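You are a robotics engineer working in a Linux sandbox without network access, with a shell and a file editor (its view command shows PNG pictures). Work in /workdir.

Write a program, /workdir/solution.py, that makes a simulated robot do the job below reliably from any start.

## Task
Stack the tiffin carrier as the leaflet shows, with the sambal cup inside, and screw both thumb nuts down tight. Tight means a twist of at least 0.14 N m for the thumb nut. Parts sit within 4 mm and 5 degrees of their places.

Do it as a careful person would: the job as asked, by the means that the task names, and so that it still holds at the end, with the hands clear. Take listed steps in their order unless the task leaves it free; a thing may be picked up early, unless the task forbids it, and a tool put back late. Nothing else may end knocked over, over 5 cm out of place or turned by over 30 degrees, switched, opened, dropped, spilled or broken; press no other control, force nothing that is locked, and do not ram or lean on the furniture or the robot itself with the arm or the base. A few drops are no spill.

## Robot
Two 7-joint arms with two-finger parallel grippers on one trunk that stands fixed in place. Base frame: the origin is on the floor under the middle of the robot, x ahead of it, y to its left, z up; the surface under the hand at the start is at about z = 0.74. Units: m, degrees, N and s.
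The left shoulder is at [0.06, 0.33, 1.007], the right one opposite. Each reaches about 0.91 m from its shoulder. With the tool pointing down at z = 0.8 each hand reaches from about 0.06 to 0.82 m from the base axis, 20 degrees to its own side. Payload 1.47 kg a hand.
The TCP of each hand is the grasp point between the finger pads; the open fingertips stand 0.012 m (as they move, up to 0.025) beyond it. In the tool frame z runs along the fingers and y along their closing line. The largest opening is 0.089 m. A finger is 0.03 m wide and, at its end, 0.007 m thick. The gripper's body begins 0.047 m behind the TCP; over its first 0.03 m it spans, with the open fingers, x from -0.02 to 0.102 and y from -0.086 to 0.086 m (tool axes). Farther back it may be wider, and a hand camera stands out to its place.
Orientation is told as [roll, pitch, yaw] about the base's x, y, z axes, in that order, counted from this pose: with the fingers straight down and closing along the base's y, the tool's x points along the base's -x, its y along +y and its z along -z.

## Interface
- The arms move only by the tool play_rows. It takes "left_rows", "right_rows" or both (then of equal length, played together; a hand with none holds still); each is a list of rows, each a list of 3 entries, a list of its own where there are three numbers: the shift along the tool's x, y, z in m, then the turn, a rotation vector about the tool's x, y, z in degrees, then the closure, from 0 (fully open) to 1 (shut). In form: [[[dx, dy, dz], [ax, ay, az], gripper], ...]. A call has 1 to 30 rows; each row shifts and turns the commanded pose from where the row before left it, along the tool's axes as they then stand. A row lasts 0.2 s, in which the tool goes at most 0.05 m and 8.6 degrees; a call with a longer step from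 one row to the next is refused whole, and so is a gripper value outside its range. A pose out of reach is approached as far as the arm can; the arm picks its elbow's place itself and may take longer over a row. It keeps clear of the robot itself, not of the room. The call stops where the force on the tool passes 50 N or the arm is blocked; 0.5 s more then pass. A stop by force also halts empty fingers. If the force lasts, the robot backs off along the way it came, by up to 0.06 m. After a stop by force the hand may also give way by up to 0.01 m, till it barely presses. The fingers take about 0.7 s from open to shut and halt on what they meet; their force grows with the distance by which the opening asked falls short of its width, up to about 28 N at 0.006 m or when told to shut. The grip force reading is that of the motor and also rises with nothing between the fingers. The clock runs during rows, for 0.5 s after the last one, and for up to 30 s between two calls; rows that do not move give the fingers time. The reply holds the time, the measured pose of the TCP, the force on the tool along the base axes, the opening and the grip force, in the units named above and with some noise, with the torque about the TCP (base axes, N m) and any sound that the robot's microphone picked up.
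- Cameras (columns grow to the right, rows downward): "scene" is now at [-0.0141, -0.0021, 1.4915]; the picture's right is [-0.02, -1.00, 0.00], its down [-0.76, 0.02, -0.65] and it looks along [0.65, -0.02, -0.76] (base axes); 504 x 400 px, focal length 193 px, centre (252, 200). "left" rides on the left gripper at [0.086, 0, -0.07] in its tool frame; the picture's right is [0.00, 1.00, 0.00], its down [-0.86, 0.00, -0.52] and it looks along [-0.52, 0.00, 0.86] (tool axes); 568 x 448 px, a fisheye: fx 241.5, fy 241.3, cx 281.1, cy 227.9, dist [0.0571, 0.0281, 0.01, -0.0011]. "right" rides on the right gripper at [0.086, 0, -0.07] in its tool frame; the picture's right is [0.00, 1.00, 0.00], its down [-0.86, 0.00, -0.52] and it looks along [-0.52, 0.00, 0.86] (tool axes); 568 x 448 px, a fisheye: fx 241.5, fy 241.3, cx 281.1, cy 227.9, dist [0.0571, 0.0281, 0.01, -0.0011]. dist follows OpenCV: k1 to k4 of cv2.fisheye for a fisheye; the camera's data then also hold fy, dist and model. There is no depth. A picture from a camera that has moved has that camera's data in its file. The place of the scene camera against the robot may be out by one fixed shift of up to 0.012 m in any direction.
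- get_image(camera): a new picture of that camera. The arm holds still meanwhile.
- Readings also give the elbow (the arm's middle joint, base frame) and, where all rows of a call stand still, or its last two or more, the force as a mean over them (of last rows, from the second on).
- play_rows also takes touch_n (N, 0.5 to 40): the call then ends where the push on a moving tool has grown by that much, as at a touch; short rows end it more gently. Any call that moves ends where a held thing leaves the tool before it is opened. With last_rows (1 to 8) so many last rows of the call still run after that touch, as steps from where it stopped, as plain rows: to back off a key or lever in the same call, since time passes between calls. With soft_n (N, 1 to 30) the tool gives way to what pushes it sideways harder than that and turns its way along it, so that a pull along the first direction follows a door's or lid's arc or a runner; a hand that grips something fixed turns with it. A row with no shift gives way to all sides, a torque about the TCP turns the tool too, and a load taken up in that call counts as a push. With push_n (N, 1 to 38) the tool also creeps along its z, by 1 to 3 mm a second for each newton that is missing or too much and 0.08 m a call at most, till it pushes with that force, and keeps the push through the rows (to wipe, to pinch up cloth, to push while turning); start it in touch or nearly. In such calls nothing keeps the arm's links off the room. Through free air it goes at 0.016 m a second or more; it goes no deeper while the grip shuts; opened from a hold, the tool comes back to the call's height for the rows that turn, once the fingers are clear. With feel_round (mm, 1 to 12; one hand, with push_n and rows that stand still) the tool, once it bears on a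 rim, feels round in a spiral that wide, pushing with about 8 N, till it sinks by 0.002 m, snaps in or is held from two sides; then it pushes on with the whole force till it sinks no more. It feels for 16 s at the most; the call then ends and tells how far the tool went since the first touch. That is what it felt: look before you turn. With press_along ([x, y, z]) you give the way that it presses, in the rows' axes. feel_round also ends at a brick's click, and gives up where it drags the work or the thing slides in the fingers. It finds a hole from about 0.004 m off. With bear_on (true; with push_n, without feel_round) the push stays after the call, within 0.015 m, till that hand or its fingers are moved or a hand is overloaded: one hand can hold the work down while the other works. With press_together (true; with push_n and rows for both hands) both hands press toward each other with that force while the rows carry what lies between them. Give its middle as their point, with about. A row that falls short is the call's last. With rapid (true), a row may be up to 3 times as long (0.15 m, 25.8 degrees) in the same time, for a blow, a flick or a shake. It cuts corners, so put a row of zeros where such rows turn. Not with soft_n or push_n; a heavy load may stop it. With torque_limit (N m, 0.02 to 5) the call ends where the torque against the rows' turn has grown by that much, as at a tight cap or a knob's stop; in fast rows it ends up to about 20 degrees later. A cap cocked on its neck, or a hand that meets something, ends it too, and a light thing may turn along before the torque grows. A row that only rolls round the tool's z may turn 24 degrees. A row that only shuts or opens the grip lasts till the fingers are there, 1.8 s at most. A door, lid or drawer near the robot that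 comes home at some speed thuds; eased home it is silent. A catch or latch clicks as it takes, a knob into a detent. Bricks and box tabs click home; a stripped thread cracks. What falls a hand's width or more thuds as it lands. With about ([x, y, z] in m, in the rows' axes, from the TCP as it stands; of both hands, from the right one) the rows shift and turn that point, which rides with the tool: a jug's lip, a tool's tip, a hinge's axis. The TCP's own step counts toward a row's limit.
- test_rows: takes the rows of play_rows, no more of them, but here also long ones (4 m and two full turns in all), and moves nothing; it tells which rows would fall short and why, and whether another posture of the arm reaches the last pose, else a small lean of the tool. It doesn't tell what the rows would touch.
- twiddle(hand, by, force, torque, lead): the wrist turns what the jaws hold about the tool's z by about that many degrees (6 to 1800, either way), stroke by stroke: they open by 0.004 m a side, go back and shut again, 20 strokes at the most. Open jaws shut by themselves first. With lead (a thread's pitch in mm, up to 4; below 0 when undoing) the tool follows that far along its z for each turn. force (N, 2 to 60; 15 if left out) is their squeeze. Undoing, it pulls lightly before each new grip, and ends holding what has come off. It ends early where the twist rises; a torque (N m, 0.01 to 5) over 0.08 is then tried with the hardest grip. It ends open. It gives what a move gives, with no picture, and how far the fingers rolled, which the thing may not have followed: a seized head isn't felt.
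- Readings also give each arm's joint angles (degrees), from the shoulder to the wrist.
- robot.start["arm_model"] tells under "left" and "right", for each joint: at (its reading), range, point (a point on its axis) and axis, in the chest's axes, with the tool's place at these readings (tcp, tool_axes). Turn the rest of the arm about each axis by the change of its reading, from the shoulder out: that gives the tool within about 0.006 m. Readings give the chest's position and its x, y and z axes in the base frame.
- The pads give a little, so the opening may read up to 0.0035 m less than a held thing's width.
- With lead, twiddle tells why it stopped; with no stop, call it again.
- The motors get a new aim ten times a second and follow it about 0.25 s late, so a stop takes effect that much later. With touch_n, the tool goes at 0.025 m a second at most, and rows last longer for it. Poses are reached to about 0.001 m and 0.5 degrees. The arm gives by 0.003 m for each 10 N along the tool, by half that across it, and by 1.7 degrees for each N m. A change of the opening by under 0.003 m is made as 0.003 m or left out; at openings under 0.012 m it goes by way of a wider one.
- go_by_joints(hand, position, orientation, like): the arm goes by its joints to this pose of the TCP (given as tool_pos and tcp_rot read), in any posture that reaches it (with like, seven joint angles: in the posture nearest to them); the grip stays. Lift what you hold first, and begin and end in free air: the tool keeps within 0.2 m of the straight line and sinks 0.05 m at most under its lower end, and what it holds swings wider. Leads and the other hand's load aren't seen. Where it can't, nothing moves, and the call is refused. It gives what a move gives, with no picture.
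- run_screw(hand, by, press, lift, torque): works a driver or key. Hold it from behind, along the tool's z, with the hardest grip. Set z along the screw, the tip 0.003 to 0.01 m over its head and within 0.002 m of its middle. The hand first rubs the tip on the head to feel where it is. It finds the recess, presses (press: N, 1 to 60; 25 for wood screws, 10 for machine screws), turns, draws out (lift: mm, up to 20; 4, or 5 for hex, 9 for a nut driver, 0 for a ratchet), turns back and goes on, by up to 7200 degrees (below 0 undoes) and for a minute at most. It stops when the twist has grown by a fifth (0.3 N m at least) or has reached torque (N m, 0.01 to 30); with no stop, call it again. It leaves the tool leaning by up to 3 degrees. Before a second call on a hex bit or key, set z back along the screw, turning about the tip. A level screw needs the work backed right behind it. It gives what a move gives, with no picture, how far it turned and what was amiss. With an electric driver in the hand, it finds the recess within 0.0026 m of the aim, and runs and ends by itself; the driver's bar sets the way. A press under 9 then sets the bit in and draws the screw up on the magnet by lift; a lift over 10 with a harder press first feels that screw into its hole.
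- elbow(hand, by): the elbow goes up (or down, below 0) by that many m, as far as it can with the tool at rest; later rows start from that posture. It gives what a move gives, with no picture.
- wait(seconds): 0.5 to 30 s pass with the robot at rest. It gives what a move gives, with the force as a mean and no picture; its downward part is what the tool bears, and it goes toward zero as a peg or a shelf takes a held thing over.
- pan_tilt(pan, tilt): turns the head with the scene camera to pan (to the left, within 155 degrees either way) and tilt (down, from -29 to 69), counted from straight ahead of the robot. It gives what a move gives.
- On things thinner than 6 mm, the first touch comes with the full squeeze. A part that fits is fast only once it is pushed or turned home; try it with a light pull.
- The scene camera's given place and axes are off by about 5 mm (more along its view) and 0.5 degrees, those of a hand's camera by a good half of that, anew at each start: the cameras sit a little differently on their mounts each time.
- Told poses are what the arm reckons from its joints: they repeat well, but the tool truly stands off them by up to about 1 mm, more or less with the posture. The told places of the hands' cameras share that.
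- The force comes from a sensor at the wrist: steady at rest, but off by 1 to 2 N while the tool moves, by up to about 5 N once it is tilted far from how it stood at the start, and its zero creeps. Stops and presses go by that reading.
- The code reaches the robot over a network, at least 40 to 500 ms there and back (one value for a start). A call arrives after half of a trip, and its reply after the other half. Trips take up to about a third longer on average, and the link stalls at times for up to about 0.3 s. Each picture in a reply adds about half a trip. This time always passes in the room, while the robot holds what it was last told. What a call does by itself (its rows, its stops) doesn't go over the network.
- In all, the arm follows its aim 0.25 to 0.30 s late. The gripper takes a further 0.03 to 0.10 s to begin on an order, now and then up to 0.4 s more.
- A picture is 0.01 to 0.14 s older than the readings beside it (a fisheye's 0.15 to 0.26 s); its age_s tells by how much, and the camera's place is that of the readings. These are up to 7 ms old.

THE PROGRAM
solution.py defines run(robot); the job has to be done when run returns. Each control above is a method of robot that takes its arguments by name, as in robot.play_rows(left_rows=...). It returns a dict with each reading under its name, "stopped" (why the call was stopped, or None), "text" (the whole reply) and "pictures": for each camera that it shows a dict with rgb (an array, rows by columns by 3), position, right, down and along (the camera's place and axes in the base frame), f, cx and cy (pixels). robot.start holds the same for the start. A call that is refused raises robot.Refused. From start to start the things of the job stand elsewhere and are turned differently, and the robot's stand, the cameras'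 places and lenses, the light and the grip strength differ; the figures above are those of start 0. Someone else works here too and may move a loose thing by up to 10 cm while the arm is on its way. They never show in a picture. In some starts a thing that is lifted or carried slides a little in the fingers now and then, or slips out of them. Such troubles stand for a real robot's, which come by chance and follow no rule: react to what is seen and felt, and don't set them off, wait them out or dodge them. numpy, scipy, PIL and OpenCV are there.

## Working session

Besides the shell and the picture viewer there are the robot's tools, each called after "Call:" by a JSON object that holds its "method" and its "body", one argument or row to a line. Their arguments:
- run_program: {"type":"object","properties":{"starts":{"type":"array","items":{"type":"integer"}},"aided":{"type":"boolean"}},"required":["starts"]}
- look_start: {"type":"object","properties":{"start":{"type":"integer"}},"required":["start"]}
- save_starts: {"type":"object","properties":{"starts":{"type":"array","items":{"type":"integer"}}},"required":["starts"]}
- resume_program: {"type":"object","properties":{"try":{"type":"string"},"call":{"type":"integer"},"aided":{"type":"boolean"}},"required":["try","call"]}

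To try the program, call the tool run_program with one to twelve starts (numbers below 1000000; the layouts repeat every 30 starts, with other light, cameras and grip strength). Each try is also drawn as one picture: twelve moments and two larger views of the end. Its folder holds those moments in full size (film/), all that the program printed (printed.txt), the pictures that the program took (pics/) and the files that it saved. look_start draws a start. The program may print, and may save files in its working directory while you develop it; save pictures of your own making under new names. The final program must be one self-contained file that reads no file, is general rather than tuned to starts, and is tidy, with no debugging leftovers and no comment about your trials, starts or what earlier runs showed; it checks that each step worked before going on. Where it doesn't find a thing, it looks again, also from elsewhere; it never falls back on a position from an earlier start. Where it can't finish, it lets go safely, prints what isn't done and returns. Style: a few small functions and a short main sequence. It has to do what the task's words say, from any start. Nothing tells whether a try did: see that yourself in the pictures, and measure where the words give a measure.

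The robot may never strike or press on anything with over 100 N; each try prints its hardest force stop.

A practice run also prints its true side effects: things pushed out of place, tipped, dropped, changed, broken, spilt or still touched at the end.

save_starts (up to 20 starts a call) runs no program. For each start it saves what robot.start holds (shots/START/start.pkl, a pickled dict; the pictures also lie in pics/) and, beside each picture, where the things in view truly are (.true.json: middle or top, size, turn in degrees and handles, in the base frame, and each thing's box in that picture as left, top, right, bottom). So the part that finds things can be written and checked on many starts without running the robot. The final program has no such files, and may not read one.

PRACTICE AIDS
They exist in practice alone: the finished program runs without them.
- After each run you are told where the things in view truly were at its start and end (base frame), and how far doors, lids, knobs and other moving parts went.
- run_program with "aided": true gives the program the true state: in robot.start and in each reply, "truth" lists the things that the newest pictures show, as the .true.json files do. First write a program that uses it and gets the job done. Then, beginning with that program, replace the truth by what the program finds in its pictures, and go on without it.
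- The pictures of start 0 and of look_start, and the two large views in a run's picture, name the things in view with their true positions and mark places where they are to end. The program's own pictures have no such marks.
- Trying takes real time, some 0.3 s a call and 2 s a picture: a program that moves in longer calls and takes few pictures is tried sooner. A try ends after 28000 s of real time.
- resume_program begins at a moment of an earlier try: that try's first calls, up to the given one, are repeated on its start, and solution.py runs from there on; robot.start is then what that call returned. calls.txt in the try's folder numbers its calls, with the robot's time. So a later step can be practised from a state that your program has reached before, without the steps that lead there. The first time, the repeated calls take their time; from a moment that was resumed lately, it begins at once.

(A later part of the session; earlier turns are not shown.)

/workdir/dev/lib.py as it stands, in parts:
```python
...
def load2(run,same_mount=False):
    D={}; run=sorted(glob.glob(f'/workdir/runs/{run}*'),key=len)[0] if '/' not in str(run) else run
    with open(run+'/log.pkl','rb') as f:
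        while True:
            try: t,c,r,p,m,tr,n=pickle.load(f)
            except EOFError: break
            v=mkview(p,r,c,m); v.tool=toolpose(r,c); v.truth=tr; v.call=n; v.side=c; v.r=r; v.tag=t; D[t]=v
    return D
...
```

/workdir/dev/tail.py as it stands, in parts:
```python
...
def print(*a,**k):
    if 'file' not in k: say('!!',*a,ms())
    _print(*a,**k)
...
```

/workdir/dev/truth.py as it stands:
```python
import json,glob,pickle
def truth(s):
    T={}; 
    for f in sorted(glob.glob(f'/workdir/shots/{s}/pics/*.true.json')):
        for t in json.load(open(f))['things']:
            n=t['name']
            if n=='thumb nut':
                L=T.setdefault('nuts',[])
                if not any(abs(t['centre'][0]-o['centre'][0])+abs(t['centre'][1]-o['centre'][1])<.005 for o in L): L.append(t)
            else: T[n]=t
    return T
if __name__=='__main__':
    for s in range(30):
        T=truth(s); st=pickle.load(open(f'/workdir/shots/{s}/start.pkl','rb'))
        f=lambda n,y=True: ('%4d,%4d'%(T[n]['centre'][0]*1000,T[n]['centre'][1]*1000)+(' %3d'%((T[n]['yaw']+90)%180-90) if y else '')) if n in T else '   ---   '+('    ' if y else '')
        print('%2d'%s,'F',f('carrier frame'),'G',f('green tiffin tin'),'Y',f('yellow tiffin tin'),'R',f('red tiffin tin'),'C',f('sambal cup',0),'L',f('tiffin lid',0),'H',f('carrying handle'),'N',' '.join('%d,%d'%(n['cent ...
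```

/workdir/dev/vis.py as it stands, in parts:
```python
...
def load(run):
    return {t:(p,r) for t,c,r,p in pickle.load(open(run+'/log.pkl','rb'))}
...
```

```bash
cd /workdir && cat src/e_task.py; cat dev/harness.py dev/tail.py dev/mk.sh dev/sum.sh dev/lib.py
```

```text
# ---------------------------------------------------------------- handling

HOVER = 0.06
TRIES = 5
TIGHT = 0.25
PITCH = 0.001
STROKE = 120
NUT_DOWN = 0.198


def gap_for(shape):
    """The opening with which the fingers go round a thing."""
    return shape.width + (0.013 if shape.width > 0.02 else 0.024)


def grasp_at(shape, hold, lean=0):
    """The tool's pose in the thing's axes."""
    return hold @ DOWN @ spin(y=lean) @ shift(z=-fingertips(shape.width))


def holds_it(arm, shape):
    return -0.003 < arm.read("opening") - shape.width < 0.0015


def strain(arm, tool, rise, hand, obstacles):
    """How awkward this pose of the hand is; above 100 the arm cannot take it."""
    slack, twist = min(arm.slack(tool), arm.slack(raised(tool, rise))), abs(arm.twist(tool))
    if slack < 0.005 or twist > 155:
        return 1000
    near = obstacles[np.linalg.norm(obstacles - tool[:3, 3], axis=1) < 0.2]
    room = distance(hand, carry(np.linalg.inv(tool), near)) if len(near) else 1
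    return 1000 * max(0, 0.015 - room) + 3000 * max(0, -room) + 200 * max(0, 0.02 - slack) + twist / 100


def plan_grasp(bench, arms, thing, goals, rise, leans):
    """The easiest way to take the thing to one of the goals: an arm, its pose in the thing's axes, the goal."""
    shape, starts, best = thing.shape, [], (100, None)
    hand = hand_solids(gap_for(shape), shape.width)
    obstacles = np.concatenate([other.points() for other in bench.others(thing)])
    for arm, turn, hold, lean in itertools.product(arms, shape.turns, shape.holds, leans):
        grasp = grasp_at(shape, turn @ hold, lean)
        cost = lean / 2 + shape.is_round * abs(hold - shape.holds[0])[:3, 3] @ [500, 500, 1500]
        starts.append((cost + strain(arm, thing.pose @ grasp, HOVER, hand, obstacles), arm, grasp))
    for (cost, arm, grasp), goal in itertools.product(sorted(starts, key=lambda entry: entry[0]), goals):
        if cost < best[0]:
            cost += strain(arm, goal @ grasp, rise, hand, obstacles)
            best = min(best, (cost, (arm, grasp, goal)), key=lambda entry: entry[0])
    if best[1] is None:
        raise Failed(f"the {thing.name} is out of reach")
    return best[1]


def look_again(bench, arm, thing):
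    view = arm.look()
    recognise(bench, thing, view, 0.02, FAINT if thing is bench.frame else CLEAR)
    if thing is not bench.frame:
        stand_on_ground(bench, thing, view)


def take(bench, arms, thing, *wishes):
    """Looks at the thing from above and from close by, and grips it; returns the plan of the grasp."""
    arm, grasp, _ = plan_grasp(bench, arms, thing, *wishes)
    bench.make_way(arm)
    arm.travel(raised(thing.pose @ grasp, CRUISE - (thing.pose @ grasp)[2, 3]))
    look_again(bench, arm, thing)
    _, grasp, goal = plan_grasp(bench, [arm], thing, *wishes)
    arm.travel(raised(thing.pose @ grasp, HOVER))
    look_again(bench, arm, thing)
    arm.grip(gap_for(thing.shape))
    arm.settle(raised(thing.pose @ grasp, 0.04))
    if arm.feel_down(thing.pose @ grasp):
        raise Failed(f"the fingers do not go round the {thing.name}")
    arm.grip(0)
    if not holds_it(arm, thing.shape):
        raise Failed(f"the fingers do not close on the {thing.name}")
    arm.load = arm.pose()
    return arm, grasp, goal


def measure_in_hand(arm, part, held):
    """The part's pose in the tool's axes, from a new picture: it may have slid in the fingers."""
    view, shape, tool = arm.look(), part.shape, arm.pose()
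    spread = [0.004, 0.004, 0.004, 1, 1, 0] if shape.is_round else [0.004, 0.002, 0.004, 2, 6, 3]
    slides = [tool @ shift(x, 0, z) @ held for x in (0, -0.005, 0.005) for z in (0, 0.006)]
    score, pose = best_fit(shape, slides, [view], spread)
    if shape is TIN:
        score, pose = best_fit(shape, [pose @ spin(z=yaw) for yaw in range(-15, 16, 3)], [view], spread, ROUGH)
    if not holds_it(arm, shape) or score < FAINT or abs(step_between(tool @ held, pose)[3:5]).max() > 12:
        raise Failed(f"the {part.name} does not sit right in the fingers")
    return np.linalg.inv(tool) @ pose


def release(arm, opening, rise):
    arm.load = None
    arm.grip(opening)
    arm.go(arm.within_reach(raised(arm.pose(), rise)), stride=0.02)
    arm.grip(FULL_OPENING)


def let_go(arm):
    """Sets down whatever the hand holds, where it was taken if that can be reached, and lifts the hand clear."""
    if arm.carries() and apart(arm.pose(), arm.load) > 0.01:
        with contextlib.suppress(Failed):
            arm.travel(raised(arm.load, HOVER))
    if arm.carries():
        arm.feel_down(raised(arm.pose(), (arm.load - arm.pose())[2, 3] - 0.01))
    if arm.closure > 0:
        release(arm, min(FULL_OPENING, max(0.03, arm.read("opening") + 0.012)), HOVER)


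def lower(arm, part, held, seat, feeling):
    """Lowers the held part by touch and tells whether it reached its seat; if not, lifts it out again."""
    def too_high():
        return (arm.pose() @ held)[2, 3] - seat[2, 3]

    goal, rise = seat @ np.linalg.inv(held), part.entry - part.seat[2]
    arm.settle(raised(goal, rise))
    for _ in range(3):
        if too_high() > 0.0035:
            arm.feel_down(raised(goal, -0.006))
    if feeling and too_high() > 0.0035 and holds_it(arm, part.shape):
        arm.play([np.zeros(6)] * 5, push_n=6, feel_round=4, press_along=(-arm.pose()[2, :3]).tolist())
        if too_high() > 0.002:
            arm.feel_down(raised(arm.pose(), -too_high() - 0.006))
    if too_high() < 0.0035:
        return True
    arm.move(raised(arm.pose(), rise + 0.008 - too_high()))
    return False


def put_on(bench, arm, part):
    """Carries the part from the table to its seat."""
    if bench.measured != (arm, part.seat[0]):
        inspect(bench, arm, part)
    rise, seats = part.entry - part.seat[2], [bench.seat(part) @ turn for turn in part.shape.turns]
    _, _, seat = take(bench, [arm], part, seats, rise, (0, 8, 16))
    held = np.linalg.inv(arm.pose()) @ part.pose
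    arm.move(raised(arm.pose(), 0.03))
    held = measure_in_hand(arm, part, held)
    arm.travel(raised(seat, rise + 0.01) @ np.linalg.inv(held))
    for feeling in [False, False] if part.shape is TIN else [part.shape is NUT, True, True]:
        held = measure_in_hand(arm, part, held)
        if lower(arm, part, held, seat, feeling):
            return release(arm, gap_for(part.shape) - 0.004, max(rise, 0.04))
    raise Failed(f"the {part.name} does not go into its place")


def tried(bench, step, *arguments):
    """Runs a step and tells whether it worked; if not, the hands let go safely."""
    try:
        step(bench, *arguments)
        return True
    except (Failed, bench.robot.Refused) as trouble:
        print(f"Trouble: {trouble}")
        for arm in bench.arms:
            let_go(arm)
        return False


def stack(bench, part):
    for _ in range(TRIES):
        arm = bench.arm_for(part)
        tried(bench, put_on, arm, part)
        if tried(bench, check_seated, arm, part):
            return
        search(bench, [bench.frame] * (bench.measured is None) + bench.loose())
    raise Failed(f"the {part.name} is not on the carrier")


def turn_nut(bench, arm, nut):
    """Turns the nut down its thread until the wrist feels the twist of a tight nut."""
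    grasp = shift(*nut.pose[:2, 3] - bench.seat(nut)[:2, 3]) @ bench.seat(nut) @ grasp_at(NUT, NUT.holds[0])
    across = min((spin_about(grasp, yaw) for yaw in (0, 180)), key=lambda pose: abs(arm.twist(pose)))
    start, turns = spin_about(across, -STROKE / 2), 0
    arm.travel(raised(start, 0.04))
    arm.grip(gap_for(NUT))
    arm.settle(raised(start, 0.04))
    if arm.feel_down(start):
        raise Failed(f"the fingers do not go round the {nut.name}")
    while turns < 10:
        arm.reading = arm.robot.twiddle(hand=arm.side, by=6 * STROKE, lead=1000 * PITCH, torque=TIGHT, force=15)
        turns += max(arm.reading["fingers rolled"] / 360, 1)
        if arm.reading["stopped"]:
            break
        arm.settle(shift(*arm.pose()[:2, 3] - start[:2, 3], max(-PITCH * turns, NUT_DOWN - nut.seat[2])) @ start)
    if "torque asked for" not in (arm.reading["stopped"] or ""):
        raise Failed(f"the {nut.name} does not get tight")
    release(arm, gap_for(NUT), 0.04)


def screw_down(bench, nut):
    arm = max(bench.arms, key=lambda arm: arm.slack(nut.pose @ DOWN) + 0.05 * (arm in bench.measured))
    if arm not in bench.measured:
        check_seated(bench, arm, nut)
    for _ in range(3):
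        tight = tried(bench, turn_nut, arm, nut)
        nut.seat[2] = NUT_DOWN
        if tried(bench, check_seated, arm, nut) and tight:
            return bench.tightened.append(nut)
    raise Failed(f"the {nut.name} is not screwed down")


def ease(bench, pose):
    """The least slack that the arms have for their work on a frame at this pose."""
    needs = [(bench.arm_for(part), part.seat[0]) for part in bench.loose()]
    return min(arm.slack(pose @ shift(x, 0, 0.26) @ DOWN) for arm, x in needs)


def work_spot(bench):
    """The handiest pose for the frame in the lane between the trays, no nearer than the small parts stand."""
    here = bench.frame.pose
    large = np.array([part.pose[1, 3] for part in bench.parts if part.shape in (TIN, LID)])
    lane = (large[large > here[1, 3]].min() + large[large < here[1, 3]].max()) / 2
    front = np.median([part.pose[0, 3] for part in bench.loose() if part.shape not in (TIN, LID)])
    obstacles = np.concatenate([part.points() for part in bench.loose()])[:, :2]
    spots = [shift(x, y, here[2, 3]) @ spin(z=yaw)
             for x in np.arange(front, max(front, here[0, 3]) + 0.005, 0.01)
             for y in lane + np.linspace(-0.04, 0.04, 9) for yaw in heading(here) + np.arange(-90, 91, 10)
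             if abs(y - lane) + FRAME.radius * abs(np.sin(np.radians(yaw))) < 0.114
             and np.hypot(*(obstacles - [x, y]).T).min() > FRAME.radius + 0.015]
    return max([here] + spots, key=lambda spot: min(ease(bench, spot), 0.03) - 0.02 * apart(spot, here)
               - 2e-5 * abs(step_between(here, spot)[5]))


def draw_near(bench):
    """Lifts the frame by a rod and sets it where both hands can work above it."""
    frame = bench.frame
    arm, grasp, goal = take(bench, bench.arms, frame, [work_spot(bench)], HOVER, range(0, 41, 8))
    start, way = frame.pose, step_between(frame.pose, goal) * [1, 1, 0, 0, 0, 1]
    for share in np.linspace(0, 1, 5):
        frame.pose = start @ nudge(way * share)
        arm.load = frame.pose @ grasp
        arm.move(raised(arm.load, 0.012))
    let_go(arm)


def prepare(bench):
    search(bench, [bench.frame] + bench.loose())
    if ease(bench, bench.frame.pose) < 0.015:
        draw_near(bench)
    for arm in bench.arms:
        calibrate(bench, arm)
    if ease(bench, bench.frame.pose) < 0.006:
        raise Failed("the frame stands too far away")


def assemble(bench):
    if not any(tried(bench, prepare) for _ in range(3)):
        raise Failed("the parts are not ready to be stacked")
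    for part in bench.parts:
        stack(bench, part)
    for nut in bench.nuts:
        stack(bench, nut)
        screw_down(bench, nut)


def run(robot):
    bench = Bench(robot)
    tried(bench, assemble)
    tried(bench, Bench.make_way, None)
    undone = [f"put on the {part.name}" for part in bench.loose()]
    undone += [f"tighten the {nut.name}" for nut in bench.nuts if nut not in bench.tightened]
    print("Not done: " + ", ".join(undone) if undone else "The carrier is stacked and both thumb nuts are tight.")

# ================= dev harness
import pickle
np.set_printoptions(precision=4,suppress=True,linewidth=200)
LOG=[]; TAG=['']; NCALL=[0]
class Spy:
    def __init__(s,r): s._r=r; s.start=r.start; s.Refused=r.Refused; s.truth=r.start.get('truth'); s.f=open('trace.txt','w')
    def __getattr__(s,n):
        def call(**k):
            NCALL[0]+=1
            try: r=getattr(s._r,n)(**k)
            except Exception as e:
                s.f.write(f'{NCALL[0]} {n} REFUSED {e}\n'); s.f.flush(); raise
            if r.get('truth'): s.truth=r['truth']
            h='left' if 'left_rows' in k or k.get('hand')=='left' else 'right' if 'right_rows' in k or k.get('hand')=='right' else getattr(s,'h','left')
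            s.h=h
            o={a:b for a,b in k.items() if not a.endswith('_rows')}
            if h+'_tool_pos' in r:
                s.f.write(f"{NCALL[0]} {n} {h[0]} n={len(k.get(h+'_rows',[]))} {o} t={r['time']} p={r[h+'_tool_pos']} r={r[h+'_tcp_rot']} F={r[h+'_wrist_force']} T={r[h+'_wrist_torque']} o={r[h+'_opening']} g={r[h+'_gripper_force']} J={r[h+'_joint angles']} e={r[h+'_elbow']} {r['stopped'] or ''}\n")
                extra=[l for l in r['text'].split('\n') if not l.startswith(('left_','right_','time','chest','head'))]
                if extra: s.f.write('      | '+' | '.join(extra)[:600]+'\n')
            else: s.f.write(f'{NCALL[0]} {n} {o}\n')
            s.f.flush(); return r
        return call
_look=Arm.look
def _spy_look(self,tag=None):
    v=_look(self); n=len(LOG); tag=tag or f'{n}{TAG[0]}'; LOG.append(tag); v.tag=tag
    with open('log.pkl','ab') as f: pickle.dump((tag,self.side,{k:x for k,x in self.reading.items() if k not in('pictures','arm_model')},v.picture,self.mount.copy(),self.robot.truth,NCALL[0]),f)
    return v
Arm.look=_spy_look
def P(T): return '(%.1f %.1f %.1f y%.1f t%.1f)'%(*(T[:3,3]*1000),heading(T),tilt(T))
def show(a,tag=''): print('#%d'%NCALL[0],tag,P(a.pose()),'F',a.read('wrist_force'),'T',a.read('wrist_torque'),'o',a.read('opening'),a.reading['stopped'] or '')
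def true_pose(robot,name,near=None):
    L=[t for t in robot.truth or [] if t['name'].startswith(name)]
    if not L: return None
    t=min(L,key=lambda t:np.hypot(*(np.array(t['centre'][:2])-near[:2,3]))) if near is not None else L[0]
    return shift(*t['centre'][:2],t['foot_top_z'][0])@spin(z=t['yaw'])
NAMES={'frame':'carrier frame','green tin':'green','yellow tin':'yellow','red tin':'red','sambal cup':'sambal','lid':'tiffin lid','handle':'carrying','first thumb nut':'thumb','second thumb nut':'thumb','tray':('beige','cream')}
DEV=open('dev.txt','w'); SPY=[None]
def say(*a): _print('#%d'%NCALL[0],*a,file=DEV,flush=True)
def err(th,pose=None):
    pose=th.pose if pose is None else pose
    T=true_pose(SPY[0],NAMES[th.name],pose) if pose is not None else None
    if T is None: return ''
    return 'err(%.1f %.1f %.1f y%.1f)'%(*((pose-T)[:3,3]*1000),0 if th.shape.is_round else wrap(heading(pose)-heading(T),180))
def wrapfn(name,after,before=None):
    f=globals()[name]
    def g(*a,**k):
        if before: before(*a)
        r=f(*a,**k); after(r,*a); return r
    g.__name__=name; globals()[name]=g
LASTM=[]
def ms(): m=list(LASTM); LASTM.clear(); return m[-4:]
def settag(t): TAG[0]=t
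MM=[1e3,1e3,1e3,1,1,1]
wrapfn('best_fit',lambda r,*a: LASTM.append(round(float(r[0]),2)))
wrapfn('look_again',lambda r,b,a,th: say(' see',th.name,LOG[-1],P(th.pose),err(th),ms()))
wrapfn('calibrate',lambda r,b,a: say('cal',a.side,(a.mount*MM).round(2),P(b.frame.pose),err(b.frame),ms()),lambda *a:settag('cal'))
wrapfn('inspect',lambda r,b,a,*x: say(' inspect',LOG[-1],a.side,P(b.frame.pose),err(b.frame),ms()),lambda *a:settag('insp'))
wrapfn('search',lambda r,b,*a: [say(' found',th.name,P(th.pose),err(th)) for th in b.others(None)]+ms(),lambda *a:settag('search'))
wrapfn('wall_hue',lambda r,b,t,v: say(' hue %.0f'%r,P(t.pose)))
wrapfn('take',lambda r,b,a,th,*x: say(' took',th.name,r[0].side,P(r[1]),r[0].read('opening')),lambda *a:settag('take'))
wrapfn('measure_in_hand',lambda r,a,p,h: say(' inhand',LOG[-1],(step_between(h,r)*MM).round(1),err(p,a.pose()@r),ms()),lambda *a:settag('hand'))
wrapfn('lower',lambda r,a,p,h,s,f: say(' lower',r,(step_between(s,a.pose()@h)*MM).round(1),a.read('wrist_force')))
wrapfn('check_seated',lambda r,b,a,p: say('seated',p.name,(step_between(b.seat(p),p.pose)*MM).round(1),ms(),'t',a.reading['time']))
_print=print
def print(*a,**k):
    if 'file' not in k: say('!!',*a,ms())
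    _print(*a,**k)
_run=run
def run(robot):
    SPY[0]=Spy(robot)
    try: _run(SPY[0])
    except Exception:
        import traceback; say(traceback.format_exc()); raise
#!/bin/bash
cd /workdir; cat "$@" > solution.py; python3 -c "import ast;ast.parse(open('solution.py').read())"; wc -l solution.py
#!/bin/bash
# short digest of runs
for r in /workdir/runs/$1*; do echo "== $(basename $r) $(tail -1 $r/dev.txt | cut -c1-60) maxelbow $(grep -E '^[0-9]+ [a-z_]+ l ' $r/trace.txt | grep -oE 'e=\[[^]]*\]' | awk -F, '{if($2>m)m=$2}END{print m}') leant $(grep -c 'leant on' $r/trace.txt) touch2 $(grep -c 'lower False' $r/dev.txt)"; grep -E '!!|Traceback' $r/dev.txt | head -n -1 | cut -c1-170; done
import glob,pickle,json,time,sys
exec(open('/workdir/src/a_geometry.py').read()); exec(open('/workdir/src/b_vision.py').read())
np.set_printoptions(precision=4,suppress=True,linewidth=200)
def toolpose(r,h):
    T=shift(*r[h+'_tool_pos']); T[:3,:3]=Rotation.from_euler('xyz',r[h+'_tcp_rot'],degrees=True).as_matrix(); return T@DOWN
def mkview(p,r,h,mount=None):
    T=toolpose(r,h); return View(p,T,r[h+'_opening'],np.zeros(6) if mount is None else mount)
def loadlog(run,mounts=None):
    mounts=mounts or {'left':np.zeros(6),'right':np.zeros(6)}
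    return {t:mkview(p,r,c,mounts[c]) for t,c,r,p in pickle.load(open(run+'/log.pkl','rb')) if c!='scene'}
def draw(v,items,size=500,crop=True,solids=(),text=''):
    S=[v.edges_of(s,T,solids) for s,T in items]; uv=np.concatenate([s[2] for s in S]+[np.zeros((0,2))]); dk=np.concatenate([s[1] for s in S]+[np.zeros(0,bool)])
    lo,hi=(np.maximum(uv.min(0)-14,0),np.minimum(uv.max(0)+14,[567,447])) if crop and len(uv) else (np.zeros(2),np.array([567,447.]))
    sc=size/max(hi-lo); A=np.array([[-sc,0,sc*hi[0]],[0,-sc,sc*hi[1]]])
    im=cv2.warpAffine(np.ascontiguousarray(v.picture['rgb'][:,:,::-1]),A,(size,size if crop else int(size*448/568)),flags=cv2.INTER_CUBIC)
    for q,d in zip((hi-uv)*sc,dk): cv2.circle(im,(int(q[0]*16),int(q[1]*16)),13,(0,0,255) if d else (255,0,255),-1,cv2.LINE_AA,4)
    cv2.putText(im,text,(3,14),0,.45,(0,255,255),1,cv2.LINE_AA); return im
def grid(ims,n):
    H=max(i.shape[0] for i in ims); W=max(i.shape[1] for i in ims)
    ims=[cv2.copyMakeBorder(i,0,H-i.shape[0],0,W-i.shape[1],0) for i in ims]
    while len(ims)%n: ims.append(ims[0]*0)
    return np.vstack([np.hstack(ims[i:i+n]) for i in range(0,len(ims),n)])
def load2(run,same_mount=False):
    D={}; run=sorted(glob.glob(f'/workdir/runs/{run}*'),key=len)[0] if '/' not in str(run) else run
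    with open(run+'/log.pkl','rb') as f:
        while True:
            try: t,c,r,p,m,tr,n=pickle.load(f)
            except EOFError: break
            v=mkview(p,r,c,m); v.tool=toolpose(r,c); v.truth=tr; v.call=n; v.side=c; v.r=r; v.tag=t; D[t]=v
    return D
def raw(v,sc=1,text=None):
    im=cv2.resize(np.ascontiguousarray(v.picture['rgb'][::-1,::-1,::-1]),None,fx=sc,fy=sc,interpolation=cv2.INTER_AREA if sc<1 else cv2.INTER_CUBIC)
    cv2.putText(im,text or v.tag,(3,14),0,.45,(0,255,255),1,cv2.LINE_AA); return im
def P(T): return '(%.1f %.1f %.1f y%.1f t%.1f)'%(*(T[:3,3]*1000),heading(T),tilt(T))
```

```bash
cd /workdir && ls runs | tail -12; ls shots | tr '\n' ' '; cat dev/sl.py dev/full.py; cat > dev/t25.py <<'E'
import pickle,glob,numpy as np
for d in sorted(glob.glob('/workdir/shots/*'),key=lambda d:int(d.split('/')[-1])):
    s=pickle.load(open(d+'/start.pkl','rb'))
    o=[]
    for c in ('left','right','scene'):
        im=s['pictures'][c]['rgb']; h,w=im.shape[:2]
        mid=im[h//8:h*5//8,w//4:w*3//4]
        o.append('%s sat %.2f any %.2f med %3d p99 %3d'%(c[0],(mid.min(2)>=250).mean(),(mid.max(2)>=250).mean(),np.median(mid),np.percentile(mid,99)))
    print(d.split('/')[-1].rjust(4),' | '.join(o))
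E
python3 dev/t25.py
```

```text
015_start51
015_start54
015_start55
015_start58
016_start33
016_start38
016_start40
016_start43
016_start54
016_start55
016_start57
016_start58
0 1 10 103 11 12 13 14 15 16 17 18 19 2 20 21 22 23 24 25 26 27 28 29 3 4 43 5 6 60 61 62 63 64 65 66 67 68 69 7 70 71 72 73 74 75 76 77 78 79 8 80 81 82 83 84 85 86 87 88 89 9 90 91 92 93 94 95 96 97 from lib import *
D=load2(sys.argv[1])
if len(sys.argv)<3: print([(k,v.call) for k,v in D.items()]); sys.exit()
cv2.imwrite('/workdir/view/a.png',grid([raw(D[k],float(sys.argv[3])) for k in sys.argv[2].split(',')],int(sys.argv[4])))
from lib import *
for f in ('c_arm','d_find','e_task'): exec(open(f'/workdir/src/{f}.py').read())
from truth import truth
def tp(t): return shift(*t['centre'][:2],t['foot_top_z'][0])@spin(z=t['yaw'])
MM=np.array([1e3,1e3,1e3,1,1,1])
   0 l sat 0.00 any 0.00 med  90 p99 178 | r sat 0.02 any 0.03 med 105 p99 255 | s sat 0.00 any 0.04 med  95 p99 253
   1 l sat 0.00 any 0.00 med  91 p99 174 | r sat 0.00 any 0.00 med 112 p99 232 | s sat 0.00 any 0.00 med  97 p99 243
   2 l sat 0.00 any 0.00 med  92 p99 198 | r sat 0.00 any 0.00 med 100 p99 219 | s sat 0.04 any 0.05 med 109 p99 255
   3 l sat 0.00 any 0.00 med  80 p99 163 | r sat 0.00 any 0.00 med  95 p99 206 | s sat 0.03 any 0.03 med  95 p99 255
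   4 l sat 0.00 any 0.00 med  67 p99 163 | r sat 0.00 any 0.00 med  93 p99 212 | s sat 0.00 any 0.05 med  94 p99 255
   5 l sat 0.00 any 0.00 med  66 p99 150 | r sat 0.00 any 0.00 med  95 p99 215 | s sat 0.00 any 0.03 med  91 p99 251
   6 l sat 0.00 any 0.00 med  78 p99 192 | r sat 0.00 any 0.00 med  91 p99 189 | s sat 0.00 any 0.00 med  87 p99 212
   7 l sat 0.00 any 0.00 med  71 p99 157 | r sat 0.00 any 0.00 med  93 p99 205 | s sat 0.02 any 0.03 med  93 p99 255
   8 l sat 0.00 any 0.00 med  70 p99 158 | r sat 0.00 any 0.00 med  88 p99 192 | s sat 0.03 any 0.03 med  92 p99 254
   9 l sat 0.00 any 0.00 med  88 p99 184 | r sat 0.00 any 0.04 med 120 p99 255 | s sat 0.00 any 0.03 med 106 p99 251
  10 l sat 0.00 any 0.00 med  75 p99 174 | r sat 0.00 any 0.00 med  88 p99 190 | s sat 0.00 any 0.00 med  85 p99 235
  11 l sat 0.00 any 0.00 med  85 p99 184 | r sat 0.00 any 0.00 med 127 p99 201 | s sat 0.00 any 0.00 med  68 p99 197
  12 l sat 0.00 any 0.00 med  75 p99 175 | r sat 0.00 any 0.00 med 116 p99 181 | s sat 0.00 any 0.00 med  82 p99 207
  13 l sat 0.00 any 0.00 med  78 p99 169 | r sat 0.00 any 0.00 med  82 p99 180 | s sat 0.00 any 0.01 med  95 p99 247
  14 l sat 0.00 any 0.00 med  77 p99 170 | r sat 0.00 any 0.00 med 118 p99 192 | s sat 0.00 any 0.03 med  91 p99 250
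  15 l sat 0.00 any 0.00 med  74 p99 176 | r sat 0.00 any 0.00 med  67 p99 171 | s sat 0.03 any 0.05 med  92 p99 255
  16 l sat 0.00 any 0.01 med 110 p99 244 | r sat 0.00 any 0.00 med  94 p99 217 | s sat 0.04 any 0.06 med 100 p99 255
  17 l sat 0.00 any 0.00 med  82 p99 176 | r sat 0.00 any 0.00 med 104 p99 228 | s sat 0.05 any 0.08 med 114 p99 255
  18 l sat 0.00 any 0.00 med  71 p99 158 | r sat 0.00 any 0.00 med  99 p99 228 | s sat 0.00 any 0.00 med  92 p99 243
  19 l sat 0.00 any 0.00 med  76 p99 190 | r sat 0.00 any 0.00 med  89 p99 207 | s sat 0.00 any 0.01 med  96 p99 248
  20 l sat 0.00 any 0.00 med  81 p99 172 | r sat 0.00 any 0.02 med 101 p99 246 | s sat 0.00 any 0.01 med 106 p99 249
  21 l sat 0.00 any 0.00 med  93 p99 226 | r sat 0.00 any 0.00 med  99 p99 211 | s sat 0.08 any 0.15 med 119 p99 255
  22 l sat 0.00 any 0.00 med  76 p99 157 | r sat 0.00 any 0.00 med  93 p99 213 | s sat 0.00 any 0.00 med  82 p99 246
  23 l sat 0.00 any 0.00 med  61 p99 160 | r sat 0.00 any 0.00 med  87 p99 198 | s sat 0.00 any 0.01 med  91 p99 245
  24 l sat 0.00 any 0.00 med  78 p99 192 | r sat 0.00 any 0.00 med  88 p99 209 | s sat 0.03 any 0.07 med 105 p99 255
  25 l sat 0.00 any 0.00 med  85 p99 175 | r sat 0.00 any 0.00 med 102 p99 224 | s sat 0.02 any 0.03 med  96 p99 253
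  26 l sat 0.00 any 0.00 med  95 p99 218 | r sat 0.00 any 0.00 med  95 p99 212 | s sat 0.00 any 0.04 med 107 p99 251
  27 l sat 0.00 any 0.00 med  83 p99 187 | r sat 0.00 any 0.00 med 111 p99 241 | s sat 0.00 any 0.01 med 108 p99 238
  28 l sat 0.00 any 0.00 med  86 p99 179 | r sat 0.00 any 0.00 med  84 p99 227 | s sat 0.02 any 0.03 med  89 p99 255
  29 l sat 0.00 any 0.00 med  89 p99 189 | r sat 0.00 any 0.00 med 115 p99 242 | s sat 0.06 any 0.07 med 121 p99 255
  43 l sat 0.24 any 0.62 med 240 p99 255 | r sat 0.00 any 0.00 med  99 p99 217 | s sat 0.04 any 0.05 med 103 p99 255
  60 l sat 0.01 any 0.01 med  96 p99 234 | r sat 0.00 any 0.00 med 101 p99 220 | s sat 0.02 any 0.02 med  92 p99 255
  61 l sat 0.00 any 0.00 med  82 p99 170 | r sat 0.00 any 0.00 med  95 p99 197 | s sat 0.01 any 0.02 med  94 p99 251
  62 l sat 0.00 any 0.00 med  71 p99 155 | r sat 0.00 any 0.00 med 115 p99 192 | s sat 0.00 any 0.00 med  91 p99 218
  63 l sat 0.00 any 0.00 med  76 p99 159 | r sat 0.00 any 0.00 med  85 p99 183 | s sat 0.01 any 0.01 med  91 p99 249
  64 l sat 0.00 any 0.00 med  70 p99 165 | r sat 0.00 any 0.00 med  86 p99 184 | s sat 0.00 any 0.06 med  98 p99 255
  65 l sat 0.00 any 0.00 med  60 p99 131 | r sat 0.00 any 0.00 med  99 p99 213 | s sat 0.00 any 0.00 med  77 p99 233
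  66 l sat 0.00 any 0.00 med  85 p99 172 | r sat 0.00 any 0.00 med  87 p99 188 | s sat 0.02 any 0.04 med  89 p99 255
  67 l sat 0.00 any 0.00 med  62 p99 163 | r sat 0.00 any 0.00 med  75 p99 182 | s sat 0.00 any 0.02 med  89 p99 250
  68 l sat 0.00 any 0.00 med  72 p99 173 | r sat 0.00 any 0.00 med  67 p99 154 | s sat 0.00 any 0.03 med 101 p99 254
  69 l sat 0.00 any 0.00 med  79 p99 166 | r sat 0.00 any 0.00 med  87 p99 185 | s sat 0.03 any 0.03 med  94 p99 255
  70 l sat 0.00 any 0.00 med  67 p99 156 | r sat 0.00 any 0.00 med  96 p99 201 | s sat 0.00 any 0.02 med  80 p99 251
  71 l sat 0.00 any 0.00 med  88 p99 195 | r sat 0.00 any 0.00 med  96 p99 208 | s sat 0.05 any 0.07 med 106 p99 255
  72 l sat 0.00 any 0.00 med  84 p99 180 | r sat 0.00 any 0.00 med  91 p99 197 | s sat 0.00 any 0.04 med  89 p99 255
  73 l sat 0.00 any 0.00 med  76 p99 166 | r sat 0.00 any 0.02 med 111 p99 249 | s sat 0.02 any 0.03 med  95 p99 255
  74 l sat 0.00 any 0.00 med  97 p99 201 | r sat 0.00 any 0.00 med 108 p99 223 | s sat 0.00 any 0.00 med  84 p99 217
  75 l sat 0.00 any 0.00 med  76 p99 169 | r sat 0.00 any 0.00 med  93 p99 212 | s sat 0.00 any 0.04 med  96 p99 254
  76 l sat 0.00 any 0.00 med  70 p99 157 | r sat 0.00 any 0.00 med  97 p99 229 | s sat 0.01 any 0.03 med  89 p99 251
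  77 l sat 0.00 any 0.00 med  74 p99 175 | r sat 0.00 any 0.00 med  75 p99 166 | s sat 0.01 any 0.03 med  86 p99 255
  78 l sat 0.00 any 0.01 med  85 p99 188 | r sat 0.00 any 0.00 med 100 p99 222 | s sat 0.00 any 0.04 med  91 p99 253
  79 l sat 0.00 any 0.00 med  74 p99 174 | r sat 0.00 any 0.00 med 104 p99 231 | s sat 0.03 any 0.03 med  91 p99 255
  80 l sat 0.00 any 0.00 med  66 p99 176 | r sat 0.00 any 0.00 med  85 p99 203 | s sat 0.00 any 0.00 med  83 p99 233
  81 l sat 0.00 any 0.00 med 105 p99 213 | r sat 0.00 any 0.00 med 112 p99 212 | s sat 0.03 any 0.07 med 102 p99 255
  82 l sat 0.00 any 0.00 med  79 p99 183 | r sat 0.00 any 0.00 med  95 p99 208 | s sat 0.00 any 0.03 med 108 p99 252
  83 l sat 0.00 any 0.00 med  93 p99 193 | r sat 0.00 any 0.00 med 110 p99 192 | s sat 0.02 any 0.03 med  98 p99 255
  84 l sat 0.00 any 0.00 med  89 p99 200 | r sat 0.00 any 0.04 med 111 p99 253 | s sat 0.07 any 0.17 med 125 p99 255
  85 l sat 0.00 any 0.00 med  75 p99 174 | r sat 0.00 any 0.00 med  99 p99 209 | s sat 0.00 any 0.03 med 104 p99 250
  86 l sat 0.00 any 0.00 med  83 p99 183 | r sat 0.00 any 0.00 med  82 p99 181 | s sat 0.00 any 0.04 med  94 p99 255
  87 l sat 0.00 any 0.00 med  97 p99 209 | r sat 0.00 any 0.00 med 108 p99 236 | s sat 0.05 any 0.05 med 107 p99 255
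  88 l sat 0.00 any 0.00 med 105 p99 217 | r sat 0.00 any 0.01 med 111 p99 247 | s sat 0.00 any 0.04 med 111 p99 253
  89 l sat 0.00 any 0.00 med  86 p99 182 | r sat 0.00 any 0.00 med 100 p99 225 | s sat 0.01 any 0.03 med 104 p99 252
  90 l sat 0.00 any 0.00 med  80 p99 168 | r sat 0.00 any 0.00 med 104 p99 231 | s sat 0.00 any 0.00 med  84 p99 241
  91 l sat 0.00 any 0.00 med  79 p99 172 | r sat 0.00 any 0.00 med  92 p99 213 | s sat 0.00 any 0.04 med  93 p99 255
  92 l sat 0.00 any 0.01 med 107 p99 246 | r sat 0.00 any 0.00 med 105 p99 227 | s sat 0.00 any 0.04 med 101 p99 255
  93 l sat 0.00 any 0.00 med  81 p99 174 | r sat 0.00 any 0.00 med 107 p99 228 | s sat 0.07 any 0.09 med 119 p99 255
  94 l sat 0.00 any 0.00 med  78 p99 168 | r sat 0.00 any 0.00 med 120 p99 205 | s sat 0.00 any 0.00 med  90 p99 210
  95 l sat 0.00 any 0.00 med  79 p99 176 | r sat 0.00 any 0.00 med  94 p99 204 | s sat 0.00 any 0.00 med  84 p99 239
  96 l sat 0.00 any 0.00 med  90 p99 189 | r sat 0.00 any 0.00 med  86 p99 191 | s sat 0.02 any 0.03 med  97 p99 255
  97 l sat 0.00 any 0.00 med  79 p99 183 | r sat 0.00 any 0.00 med 104 p99 220 | s sat 0.00 any 0.00 med  79 p99 243
 103 l sat 0.00 any 0.00 med  89 p99 192 | r sat 0.00 any 0.00 med 107 p99 225 | s sat 0.00 any 0.05 med 110 p99 255
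```

```bash
cd /workdir/dev && cat ../runs/016_start43/dev.txt | cut -c1-200; python3 - <<'E'
from lib import *
D=load2('016_start43')
for k,v in D.items():
    im=v.picture['rgb']; print(k,v.side,int(np.median(im)),round(float((im.max(2)>=250).mean()),2),round(float((im.min(2)>=250).mean()),2),v.r['time'])
E
cat ../shots/43/pics/*left.json; echo; cat ../shots/42/pics/*left.json 2>/dev/null; cat ../shots/60/pics/000_left.json
```

```text
#35 !! Trouble: cannot find the sambal cup [0.13, 0.14, 0.14, 0.14]
#63  hue 101 (709.9 -360.4 748.7 y176.3 t0.0)
#63  hue 52 (710.9 340.6 748.9 y3.5 t0.0)
#63  hue 26 (718.9 192.8 749.7 y1.9 t0.0)
#63  found frame (667.3 -4.8 745.8 y94.2 t0.0) err(-0.7 3.2 5.8 y0.2)
#63  found tray (684.3 -289.3 747.6 y86.3 t0.0) err(0.3 3.7 7.6 y-0.7)
#63  found tray (681.6 265.9 746.8 y92.9 t0.0) err(4.6 1.9 6.8 y-0.1)
#63  found green tin (709.9 -360.4 748.7 y176.3 t0.0) err(-0.1 2.6 4.7 y-0.7)
#63  found yellow tin (710.9 340.6 748.9 y3.5 t0.0) err(2.9 0.6 4.9 y0.5)
#63  found red tin (718.9 192.8 749.7 y1.9 t0.0) err(3.9 2.8 5.7 y-1.1)
#63  found sambal cup (594.8 261.5 741.0 y-0.0 t0.0) err(2.8 1.5 -3.0 y0.0)
#63  found lid (741.8 -218.4 746.7 y-0.0 t0.0) err(-1.2 3.6 2.7 y0.0)
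#63  found handle (589.6 -264.2 744.6 y86.1 t0.0) err(-0.4 3.8 0.6 y-0.9)
#63  found first thumb nut (581.5 345.0 742.1 y-0.0 t0.0) err(3.5 1.0 -1.9 y0.0)
#63  found second thumb nut (590.3 171.9 741.6 y-0.0 t0.0) err(4.3 -2.1 -2.4 y0.0)
#66  see frame 18take (674.9 -7.1 744.5 y93.6 t0.0) err(6.9 0.9 4.5 y-0.4) [0.52]
#70  see frame 19take (673.7 -7.8 742.9 y93.8 t0.0) err(5.7 0.2 2.9 y-0.2) [0.58]
#76  took frame left (78.0 -0.0 179.8 y90.0 t0.0) 0.008
#96 cal left [-2.75 -2.15  8.67 -0.65  0.42  0.36] (595.5 12.6 740.0 y63.9 t0.0) err(0.5 0.6 0.0 y-0.1) [0.36, 0.46, 0.51]
#107 cal right [ 1.68 -2.11  6.09 -0.19  0.26  0.24] (594.4 12.1 740.0 y63.8 t0.0) err(-0.6 0.1 0.0 y-0.2) [0.69, 0.65, 0.6]
#110  see green tin 26take (709.5 -362.4 744.0 y176.3 t0.0) err(-0.5 0.6 0.0 y-0.7) [0.78]
#114  see green tin 27take (710.1 -363.8 744.0 y175.9 t0.0) err(0.1 -0.8 0.0 y-1.1) [0.82]
#120  took green tin right (-0.0 60.5 52.7 y-0.0 t0.0) 0.0064
#123  inhand 28hand [ 0.2  1.1 -1.9  0.4 -0.2 -0.6] err(-0.7 -0.4 -1.3 y-0.7) [0.7, 0.7]
#128  inhand 29hand [ 0.2  0.1  0.   0.1 -0.2  0.1] err(-0.5 -0.5 -0.7 y-0.1) [0.56, 0.55]
#132  lower True [-0.8 -0.7 -1.3  0.   0.2  0.1] [-0.1 -0.9 -1.6]
#143  inspect 31insp right (594.7 12.6 740.0 y64.2 t0.0) err(-0.3 -0.4 0.0 y-0.8) [0.44, 0.66]
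#143 seated green tin [ 0.6  0.8 -1.1  0.6  0.1 -0.2] [0.59] t 400.0
#151  inspect 33insp left (595.5 13.4 740.0 y64.2 t0.0) err(0.5 0.4 0.0 y-0.8) [0.4, 0.14]
#154 !! Trouble: the yellow tin is not where it was seen [0.38]
#161  inspect 36insp left (595.2 13.0 740.0 y64.2 t0.0) err(0.2 -0.0 0.0 y-0.8) [0.43, 0.16]
#161 !! Trouble: the yellow tin does not sit in its place [-0.11]
#195 !! Trouble: cannot find the sambal cup [0.2, 0.14, 0.23, 0.19]
#195 !! Not done: put on the yellow tin, put on the red tin, put on the sambal cup, put on the lid, put on the handle, put on the first thumb nut, put on the second thumb nut, tighten the first thumb 
0search left 253 0.72 0.36 8.6
1search right 87 0.0 0.0 24.8
2search left 245 0.74 0.26 39.7
3search right 94 0.01 0.0 54.5
4search left 253 0.7 0.4 72.1
5search right 91 0.01 0.01 90.2
6search left 242 0.68 0.29 107.6
7search right 79 0.0 0.0 124.0
8search left 252 0.72 0.33 137.7
9search right 91 0.0 0.0 153.6
10search left 252 0.7 0.34 165.5
11search right 86 0.0 0.0 179.4
12search left 232 0.66 0.25 192.1
13search right 86 0.0 0.0 203.7
14search left 253 0.68 0.38 214.6
15search right 100 0.01 0.01 228.4
16search left 248 0.7 0.3 241.5
17search right 87 0.0 0.0 253.2
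18take left 253 0.68 0.36 266.7
19take left 246 0.63 0.29 272.2
20cal left 253 0.69 0.33 301.8
21cal left 253 0.68 0.36 307.3
22cal left 244 0.64 0.25 312.6
23cal right 90 0.01 0.01 323.6
24cal right 89 0.0 0.0 329.0
25cal right 92 0.0 0.0 334.2
26take right 89 0.0 0.0 339.7
27take right 100 0.0 0.0 345.5
28hand right 89 0.0 0.0 359.1
29hand right 81 0.0 0.0 369.1
30insp right 84 0.0 0.0 394.7
31insp right 99 0.0 0.0 400.0
32insp left 253 0.68 0.43 409.3
33insp left 252 0.68 0.31 414.6
34take left 243 0.73 0.23 420.8
35insp left 248 0.66 0.29 425.9
36insp left 250 0.63 0.33 431.2
37search left 250 0.7 0.32 437.6
38search right 89 0.0 0.0 448.9
39search left 249 0.66 0.32 460.3
40search right 82 0.0 0.0 475.2
41search left 241 0.74 0.26 487.6
42search right 90 0.0 0.0 497.8
43search left 253 0.72 0.41 509.7
44search right 90 0.0 0.0 522.4
45search left 231 0.63 0.28 535.2
46search right 84 0.0 0.0 545.0
{"position": [0.3132, 0.2319, 1.1642], "right": [0.001, 1.0, 0.0006], "down": [0.8556, -0.0012, 0.5176], "along": [0.5176, -0.0001, -0.8556], "f": 241.5, "cx": 281.1, "cy": 227.9, "fy": 241.3, "dist": [0.0571, 0.0281, 0.01, -0.0011], "model": "fisheye", "age_s": 0.239}
{"position": [0.4047, 0.2672, 1.0789], "right": [-0.0002, 1.0, -0.001], "down": [0.8554, 0.0007, 0.5179], "along": [0.5179, -0.0007, -0.8554], "f": 241.5, "cx": 281.1, "cy": 227.9, "fy": 241.3, "dist": [0.0571, 0.0281, 0.01, -0.0011], "model": "fisheye", "age_s": 0.248}
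```

Call:
{"method": "save_starts", "body": {
  "starts": [104,105,106,107,108,109,110,111,112,113,114,115,116,117,118,119,120,121,122,123]
}}

```text
shots/104: start.pkl, pics/000_scene.true.json, pics/000_right.true.json, pics/000_left.true.json
shots/105: start.pkl, pics/000_scene.true.json, pics/000_right.true.json, pics/000_left.true.json
shots/106: start.pkl, pics/000_scene.true.json, pics/000_right.true.json, pics/000_left.true.json
shots/107: start.pkl, pics/000_scene.true.json, pics/000_right.true.json, pics/000_left.true.json
shots/108: start.pkl, pics/000_scene.true.json, pics/000_right.true.json, pics/000_left.true.json
shots/109: start.pkl, pics/000_scene.true.json, pics/000_right.true.json, pics/000_left.true.json
shots/110: start.pkl, pics/000_scene.true.json, pics/000_right.true.json, pics/000_left.true.json
shots/111: start.pkl, pics/000_scene.true.json, pics/000_right.true.json, pics/000_left.true.json
shots/112: start.pkl, pics/000_scene.true.json, pics/000_right.true.json, pics/000_left.true.json
shots/113: start.pkl, pics/000_scene.true.json, pics/000_right.true.json, pics/000_left.true.json
shots/114: start.pkl, pics/000_scene.true.json, pics/000_right.true.json, pics/000_left.true.json
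shots/115: start.pkl, pics/000_scene.true.json, pics/000_right.true.json, pics/000_left.true.json
shots/116: start.pkl, pics/000_scene.true.json, pics/000_right.true.json, pics/000_left.true.json
shots/117: start.pkl, pics/000_scene.true.json, pics/000_right.true.json, pics/000_left.true.json
shots/118: start.pkl, pics/000_scene.true.json, pics/000_right.true.json, pics/000_left.true.json
shots/119: start.pkl, pics/000_scene.true.json, pics/000_right.true.json, pics/000_left.true.json
shots/120: start.pkl, pics/000_scene.true.json, pics/000_right.true.json, pics/000_left.true.json
shots/121: start.pkl, pics/000_scene.true.json, pics/000_right.true.json, pics/000_left.true.json
shots/122: start.pkl, pics/000_scene.true.json, pics/000_right.true.json, pics/000_left.true.json
shots/123: start.pkl, pics/000_scene.true.json, pics/000_right.true.json, pics/000_left.true.json
```

```bash
cd /workdir && cat > dev/t25.py <<'E'
import pickle,glob,numpy as np,cv2,sys
R=[]
for d in sorted(glob.glob('/workdir/shots/*'),key=lambda d:int(d.split('/')[-1])):
    s=pickle.load(open(d+'/start.pkl','rb'))
    for c in ('left','right'):
        im=s['pictures'][c]['rgb']; h,w=im.shape[:2]
        mid=im[h//8:h*7//8,w//4:w*3//4].astype(np.float32)
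        g=mid.mean(2)
        noise=np.median(abs(g-cv2.GaussianBlur(g,(0,0),1.2)))
        g1=cv2.GaussianBlur(g,(0,0),0.7); g2=cv2.GaussianBlur(g,(0,0),2.5)
        e1=np.percentile(np.hypot(*np.gradient(g1)),99.5); e2=np.percentile(np.hypot(*np.gradient(g2)),99.5)
        R.append((int(d.split('/')[-1]),c,np.median(g),np.percentile(g,99),noise,e1/e2,mid[...,0].mean()/mid[...,2].mean(),mid[...,1].mean()/mid.mean(),np.percentile(g,1)))
names=['median','p99','noise','sharp','r/b','g','p1']
for i,n in enumerate(names):
    S=sorted(R,key=lambda r:r[2+i])
    print(n,'med %.2f'%S[len(S)//2][2+i],'low',[(r[0],r[1][0],round(float(r[2+i]),2)) for r in S[:5]],'high',[(r[0],r[1][0],round(float(r[2+i]),2)) for r in S[-5:]])
print(len(R))
E
python3 dev/t25.py
```

```text
median med 88.33 low [(15, 'r', 63.67), (65, 'l', 64.0), (68, 'r', 64.0), (117, 'l', 64.33), (67, 'l', 64.67)] high [(16, 'l', 118.0), (120, 'r', 119.33), (9, 'r', 121.0), (114, 'r', 125.33), (43, 'l', 229.67)]
p99 med 201.00 low [(68, 'r', 146.33), (65, 'l', 147.33), (8, 'l', 157.0), (77, 'r', 158.0), (15, 'r', 161.33)] high [(16, 'l', 249.67), (9, 'r', 250.67), (92, 'l', 252.0), (0, 'r', 253.67), (43, 'l', 255.0)]
noise med 1.19 low [(113, 'r', 0.69), (122, 'l', 0.75), (22, 'l', 0.75), (28, 'r', 0.75), (117, 'l', 0.76)] high [(27, 'l', 1.91), (120, 'l', 1.94), (5, 'r', 1.98), (74, 'r', 2.0), (93, 'r', 2.05)]
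sharp med 2.27 low [(92, 'r', 1.78), (105, 'r', 1.81), (118, 'r', 1.84), (113, 'r', 1.86), (70, 'r', 1.9)] high [(74, 'l', 2.77), (63, 'l', 2.82), (112, 'l', 2.83), (110, 'l', 2.89), (20, 'l', 2.9)]
r/b med 1.26 low [(87, 'r', 0.91), (85, 'r', 0.97), (120, 'r', 1.03), (61, 'r', 1.03), (60, 'r', 1.05)] high [(8, 'l', 1.51), (68, 'l', 1.52), (17, 'l', 1.52), (14, 'r', 1.52), (24, 'l', 1.64)]
g med 1.05 low [(71, 'r', 1.01), (111, 'r', 1.02), (9, 'r', 1.02), (108, 'r', 1.02), (97, 'r', 1.02)] high [(7, 'l', 1.09), (68, 'l', 1.09), (11, 'r', 1.09), (8, 'l', 1.09), (106, 'l', 1.11)]
p1 med 10.74 low [(15, 'r', 3.67), (68, 'r', 4.33), (28, 'r', 5.0), (96, 'r', 5.67), (67, 'r', 6.0)] high [(2, 'l', 18.0), (114, 'r', 18.33), (16, 'l', 18.67), (92, 'l', 23.0), (43, 'l', 55.0)]
180
```

Call:
{"method": "save_starts", "body": {
  "starts": [124,125,126,127,128,129,130,131,132,133,134,135,136,137,138,139,140,141,142,143]
}}

```text
shots/124: start.pkl, pics/000_scene.true.json, pics/000_right.true.json, pics/000_left.true.json
shots/125: start.pkl, pics/000_scene.true.json, pics/000_right.true.json, pics/000_left.true.json
shots/126: start.pkl, pics/000_scene.true.json, pics/000_right.true.json, pics/000_left.true.json
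shots/127: start.pkl, pics/000_scene.true.json, pics/000_right.true.json, pics/000_left.true.json
shots/128: start.pkl, pics/000_scene.true.json, pics/000_right.true.json, pics/000_left.true.json
shots/129: start.pkl, pics/000_scene.true.json, pics/000_right.true.json, pics/000_left.true.json
shots/130: start.pkl, pics/000_scene.true.json, pics/000_right.true.json, pics/000_left.true.json
shots/131: start.pkl, pics/000_scene.true.json, pics/000_right.true.json, pics/000_left.true.json
shots/132: start.pkl, pics/000_scene.true.json, pics/000_right.true.json, pics/000_left.true.json
shots/133: start.pkl, pics/000_scene.true.json, pics/000_right.true.json, pics/000_left.true.json
shots/134: start.pkl, pics/000_scene.true.json, pics/000_right.true.json, pics/000_left.true.json
shots/135: start.pkl, pics/000_scene.true.json, pics/000_right.true.json, pics/000_left.true.json
shots/136: start.pkl, pics/000_scene.true.json, pics/000_right.true.json, pics/000_left.true.json
shots/137: start.pkl, pics/000_scene.true.json, pics/000_right.true.json, pics/000_left.true.json
shots/138: start.pkl, pics/000_scene.true.json, pics/000_right.true.json, pics/000_left.true.json
shots/139: start.pkl, pics/000_scene.true.json, pics/000_right.true.json, pics/000_left.true.json
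shots/140: start.pkl, pics/000_scene.true.json, pics/000_right.true.json, pics/000_left.true.json
shots/141: start.pkl, pics/000_scene.true.json, pics/000_right.true.json, pics/000_left.true.json
shots/142: start.pkl, pics/000_scene.true.json, pics/000_right.true.json, pics/000_left.true.json
shots/143: start.pkl, pics/000_scene.true.json, pics/000_right.true.json, pics/000_left.true.json
```

Call:
{"method": "save_starts", "body": {
  "starts": [144,145,146,147,148,149,150,151,152,153,154,155,156,157,158,159,160,161,162,163]
}}

```text
shots/144: start.pkl, pics/000_scene.true.json, pics/000_right.true.json, pics/000_left.true.json
shots/145: start.pkl, pics/000_scene.true.json, pics/000_right.true.json, pics/000_left.true.json
shots/146: start.pkl, pics/000_scene.true.json, pics/000_right.true.json, pics/000_left.true.json
shots/147: start.pkl, pics/000_scene.true.json, pics/000_right.true.json, pics/000_left.true.json
shots/148: start.pkl, pics/000_scene.true.json, pics/000_right.true.json, pics/000_left.true.json
shots/149: start.pkl, pics/000_scene.true.json, pics/000_right.true.json, pics/000_left.true.json
shots/150: start.pkl, pics/000_scene.true.json, pics/000_right.true.json, pics/000_left.true.json
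shots/151: start.pkl, pics/000_scene.true.json, pics/000_right.true.json, pics/000_left.true.json
shots/152: start.pkl, pics/000_scene.true.json, pics/000_right.true.json, pics/000_left.true.json
shots/153: start.pkl, pics/000_scene.true.json, pics/000_right.true.json, pics/000_left.true.json
shots/154: start.pkl, pics/000_scene.true.json, pics/000_right.true.json, pics/000_left.true.json
shots/155: start.pkl, pics/000_scene.true.json, pics/000_right.true.json, pics/000_left.true.json
shots/156: start.pkl, pics/000_scene.true.json, pics/000_right.true.json, pics/000_left.true.json
shots/157: start.pkl, pics/000_scene.true.json, pics/000_right.true.json, pics/000_left.true.json
shots/158: start.pkl, pics/000_scene.true.json, pics/000_right.true.json, pics/000_left.true.json
shots/159: start.pkl, pics/000_scene.true.json, pics/000_right.true.json, pics/000_left.true.json
shots/160: start.pkl, pics/000_scene.true.json, pics/000_right.true.json, pics/000_left.true.json
shots/161: start.pkl, pics/000_scene.true.json, pics/000_right.true.json, pics/000_left.true.json
shots/162: start.pkl, pics/000_scene.true.json, pics/000_right.true.json, pics/000_left.true.json
shots/163: start.pkl, pics/000_scene.true.json, pics/000_right.true.json, pics/000_left.true.json
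```

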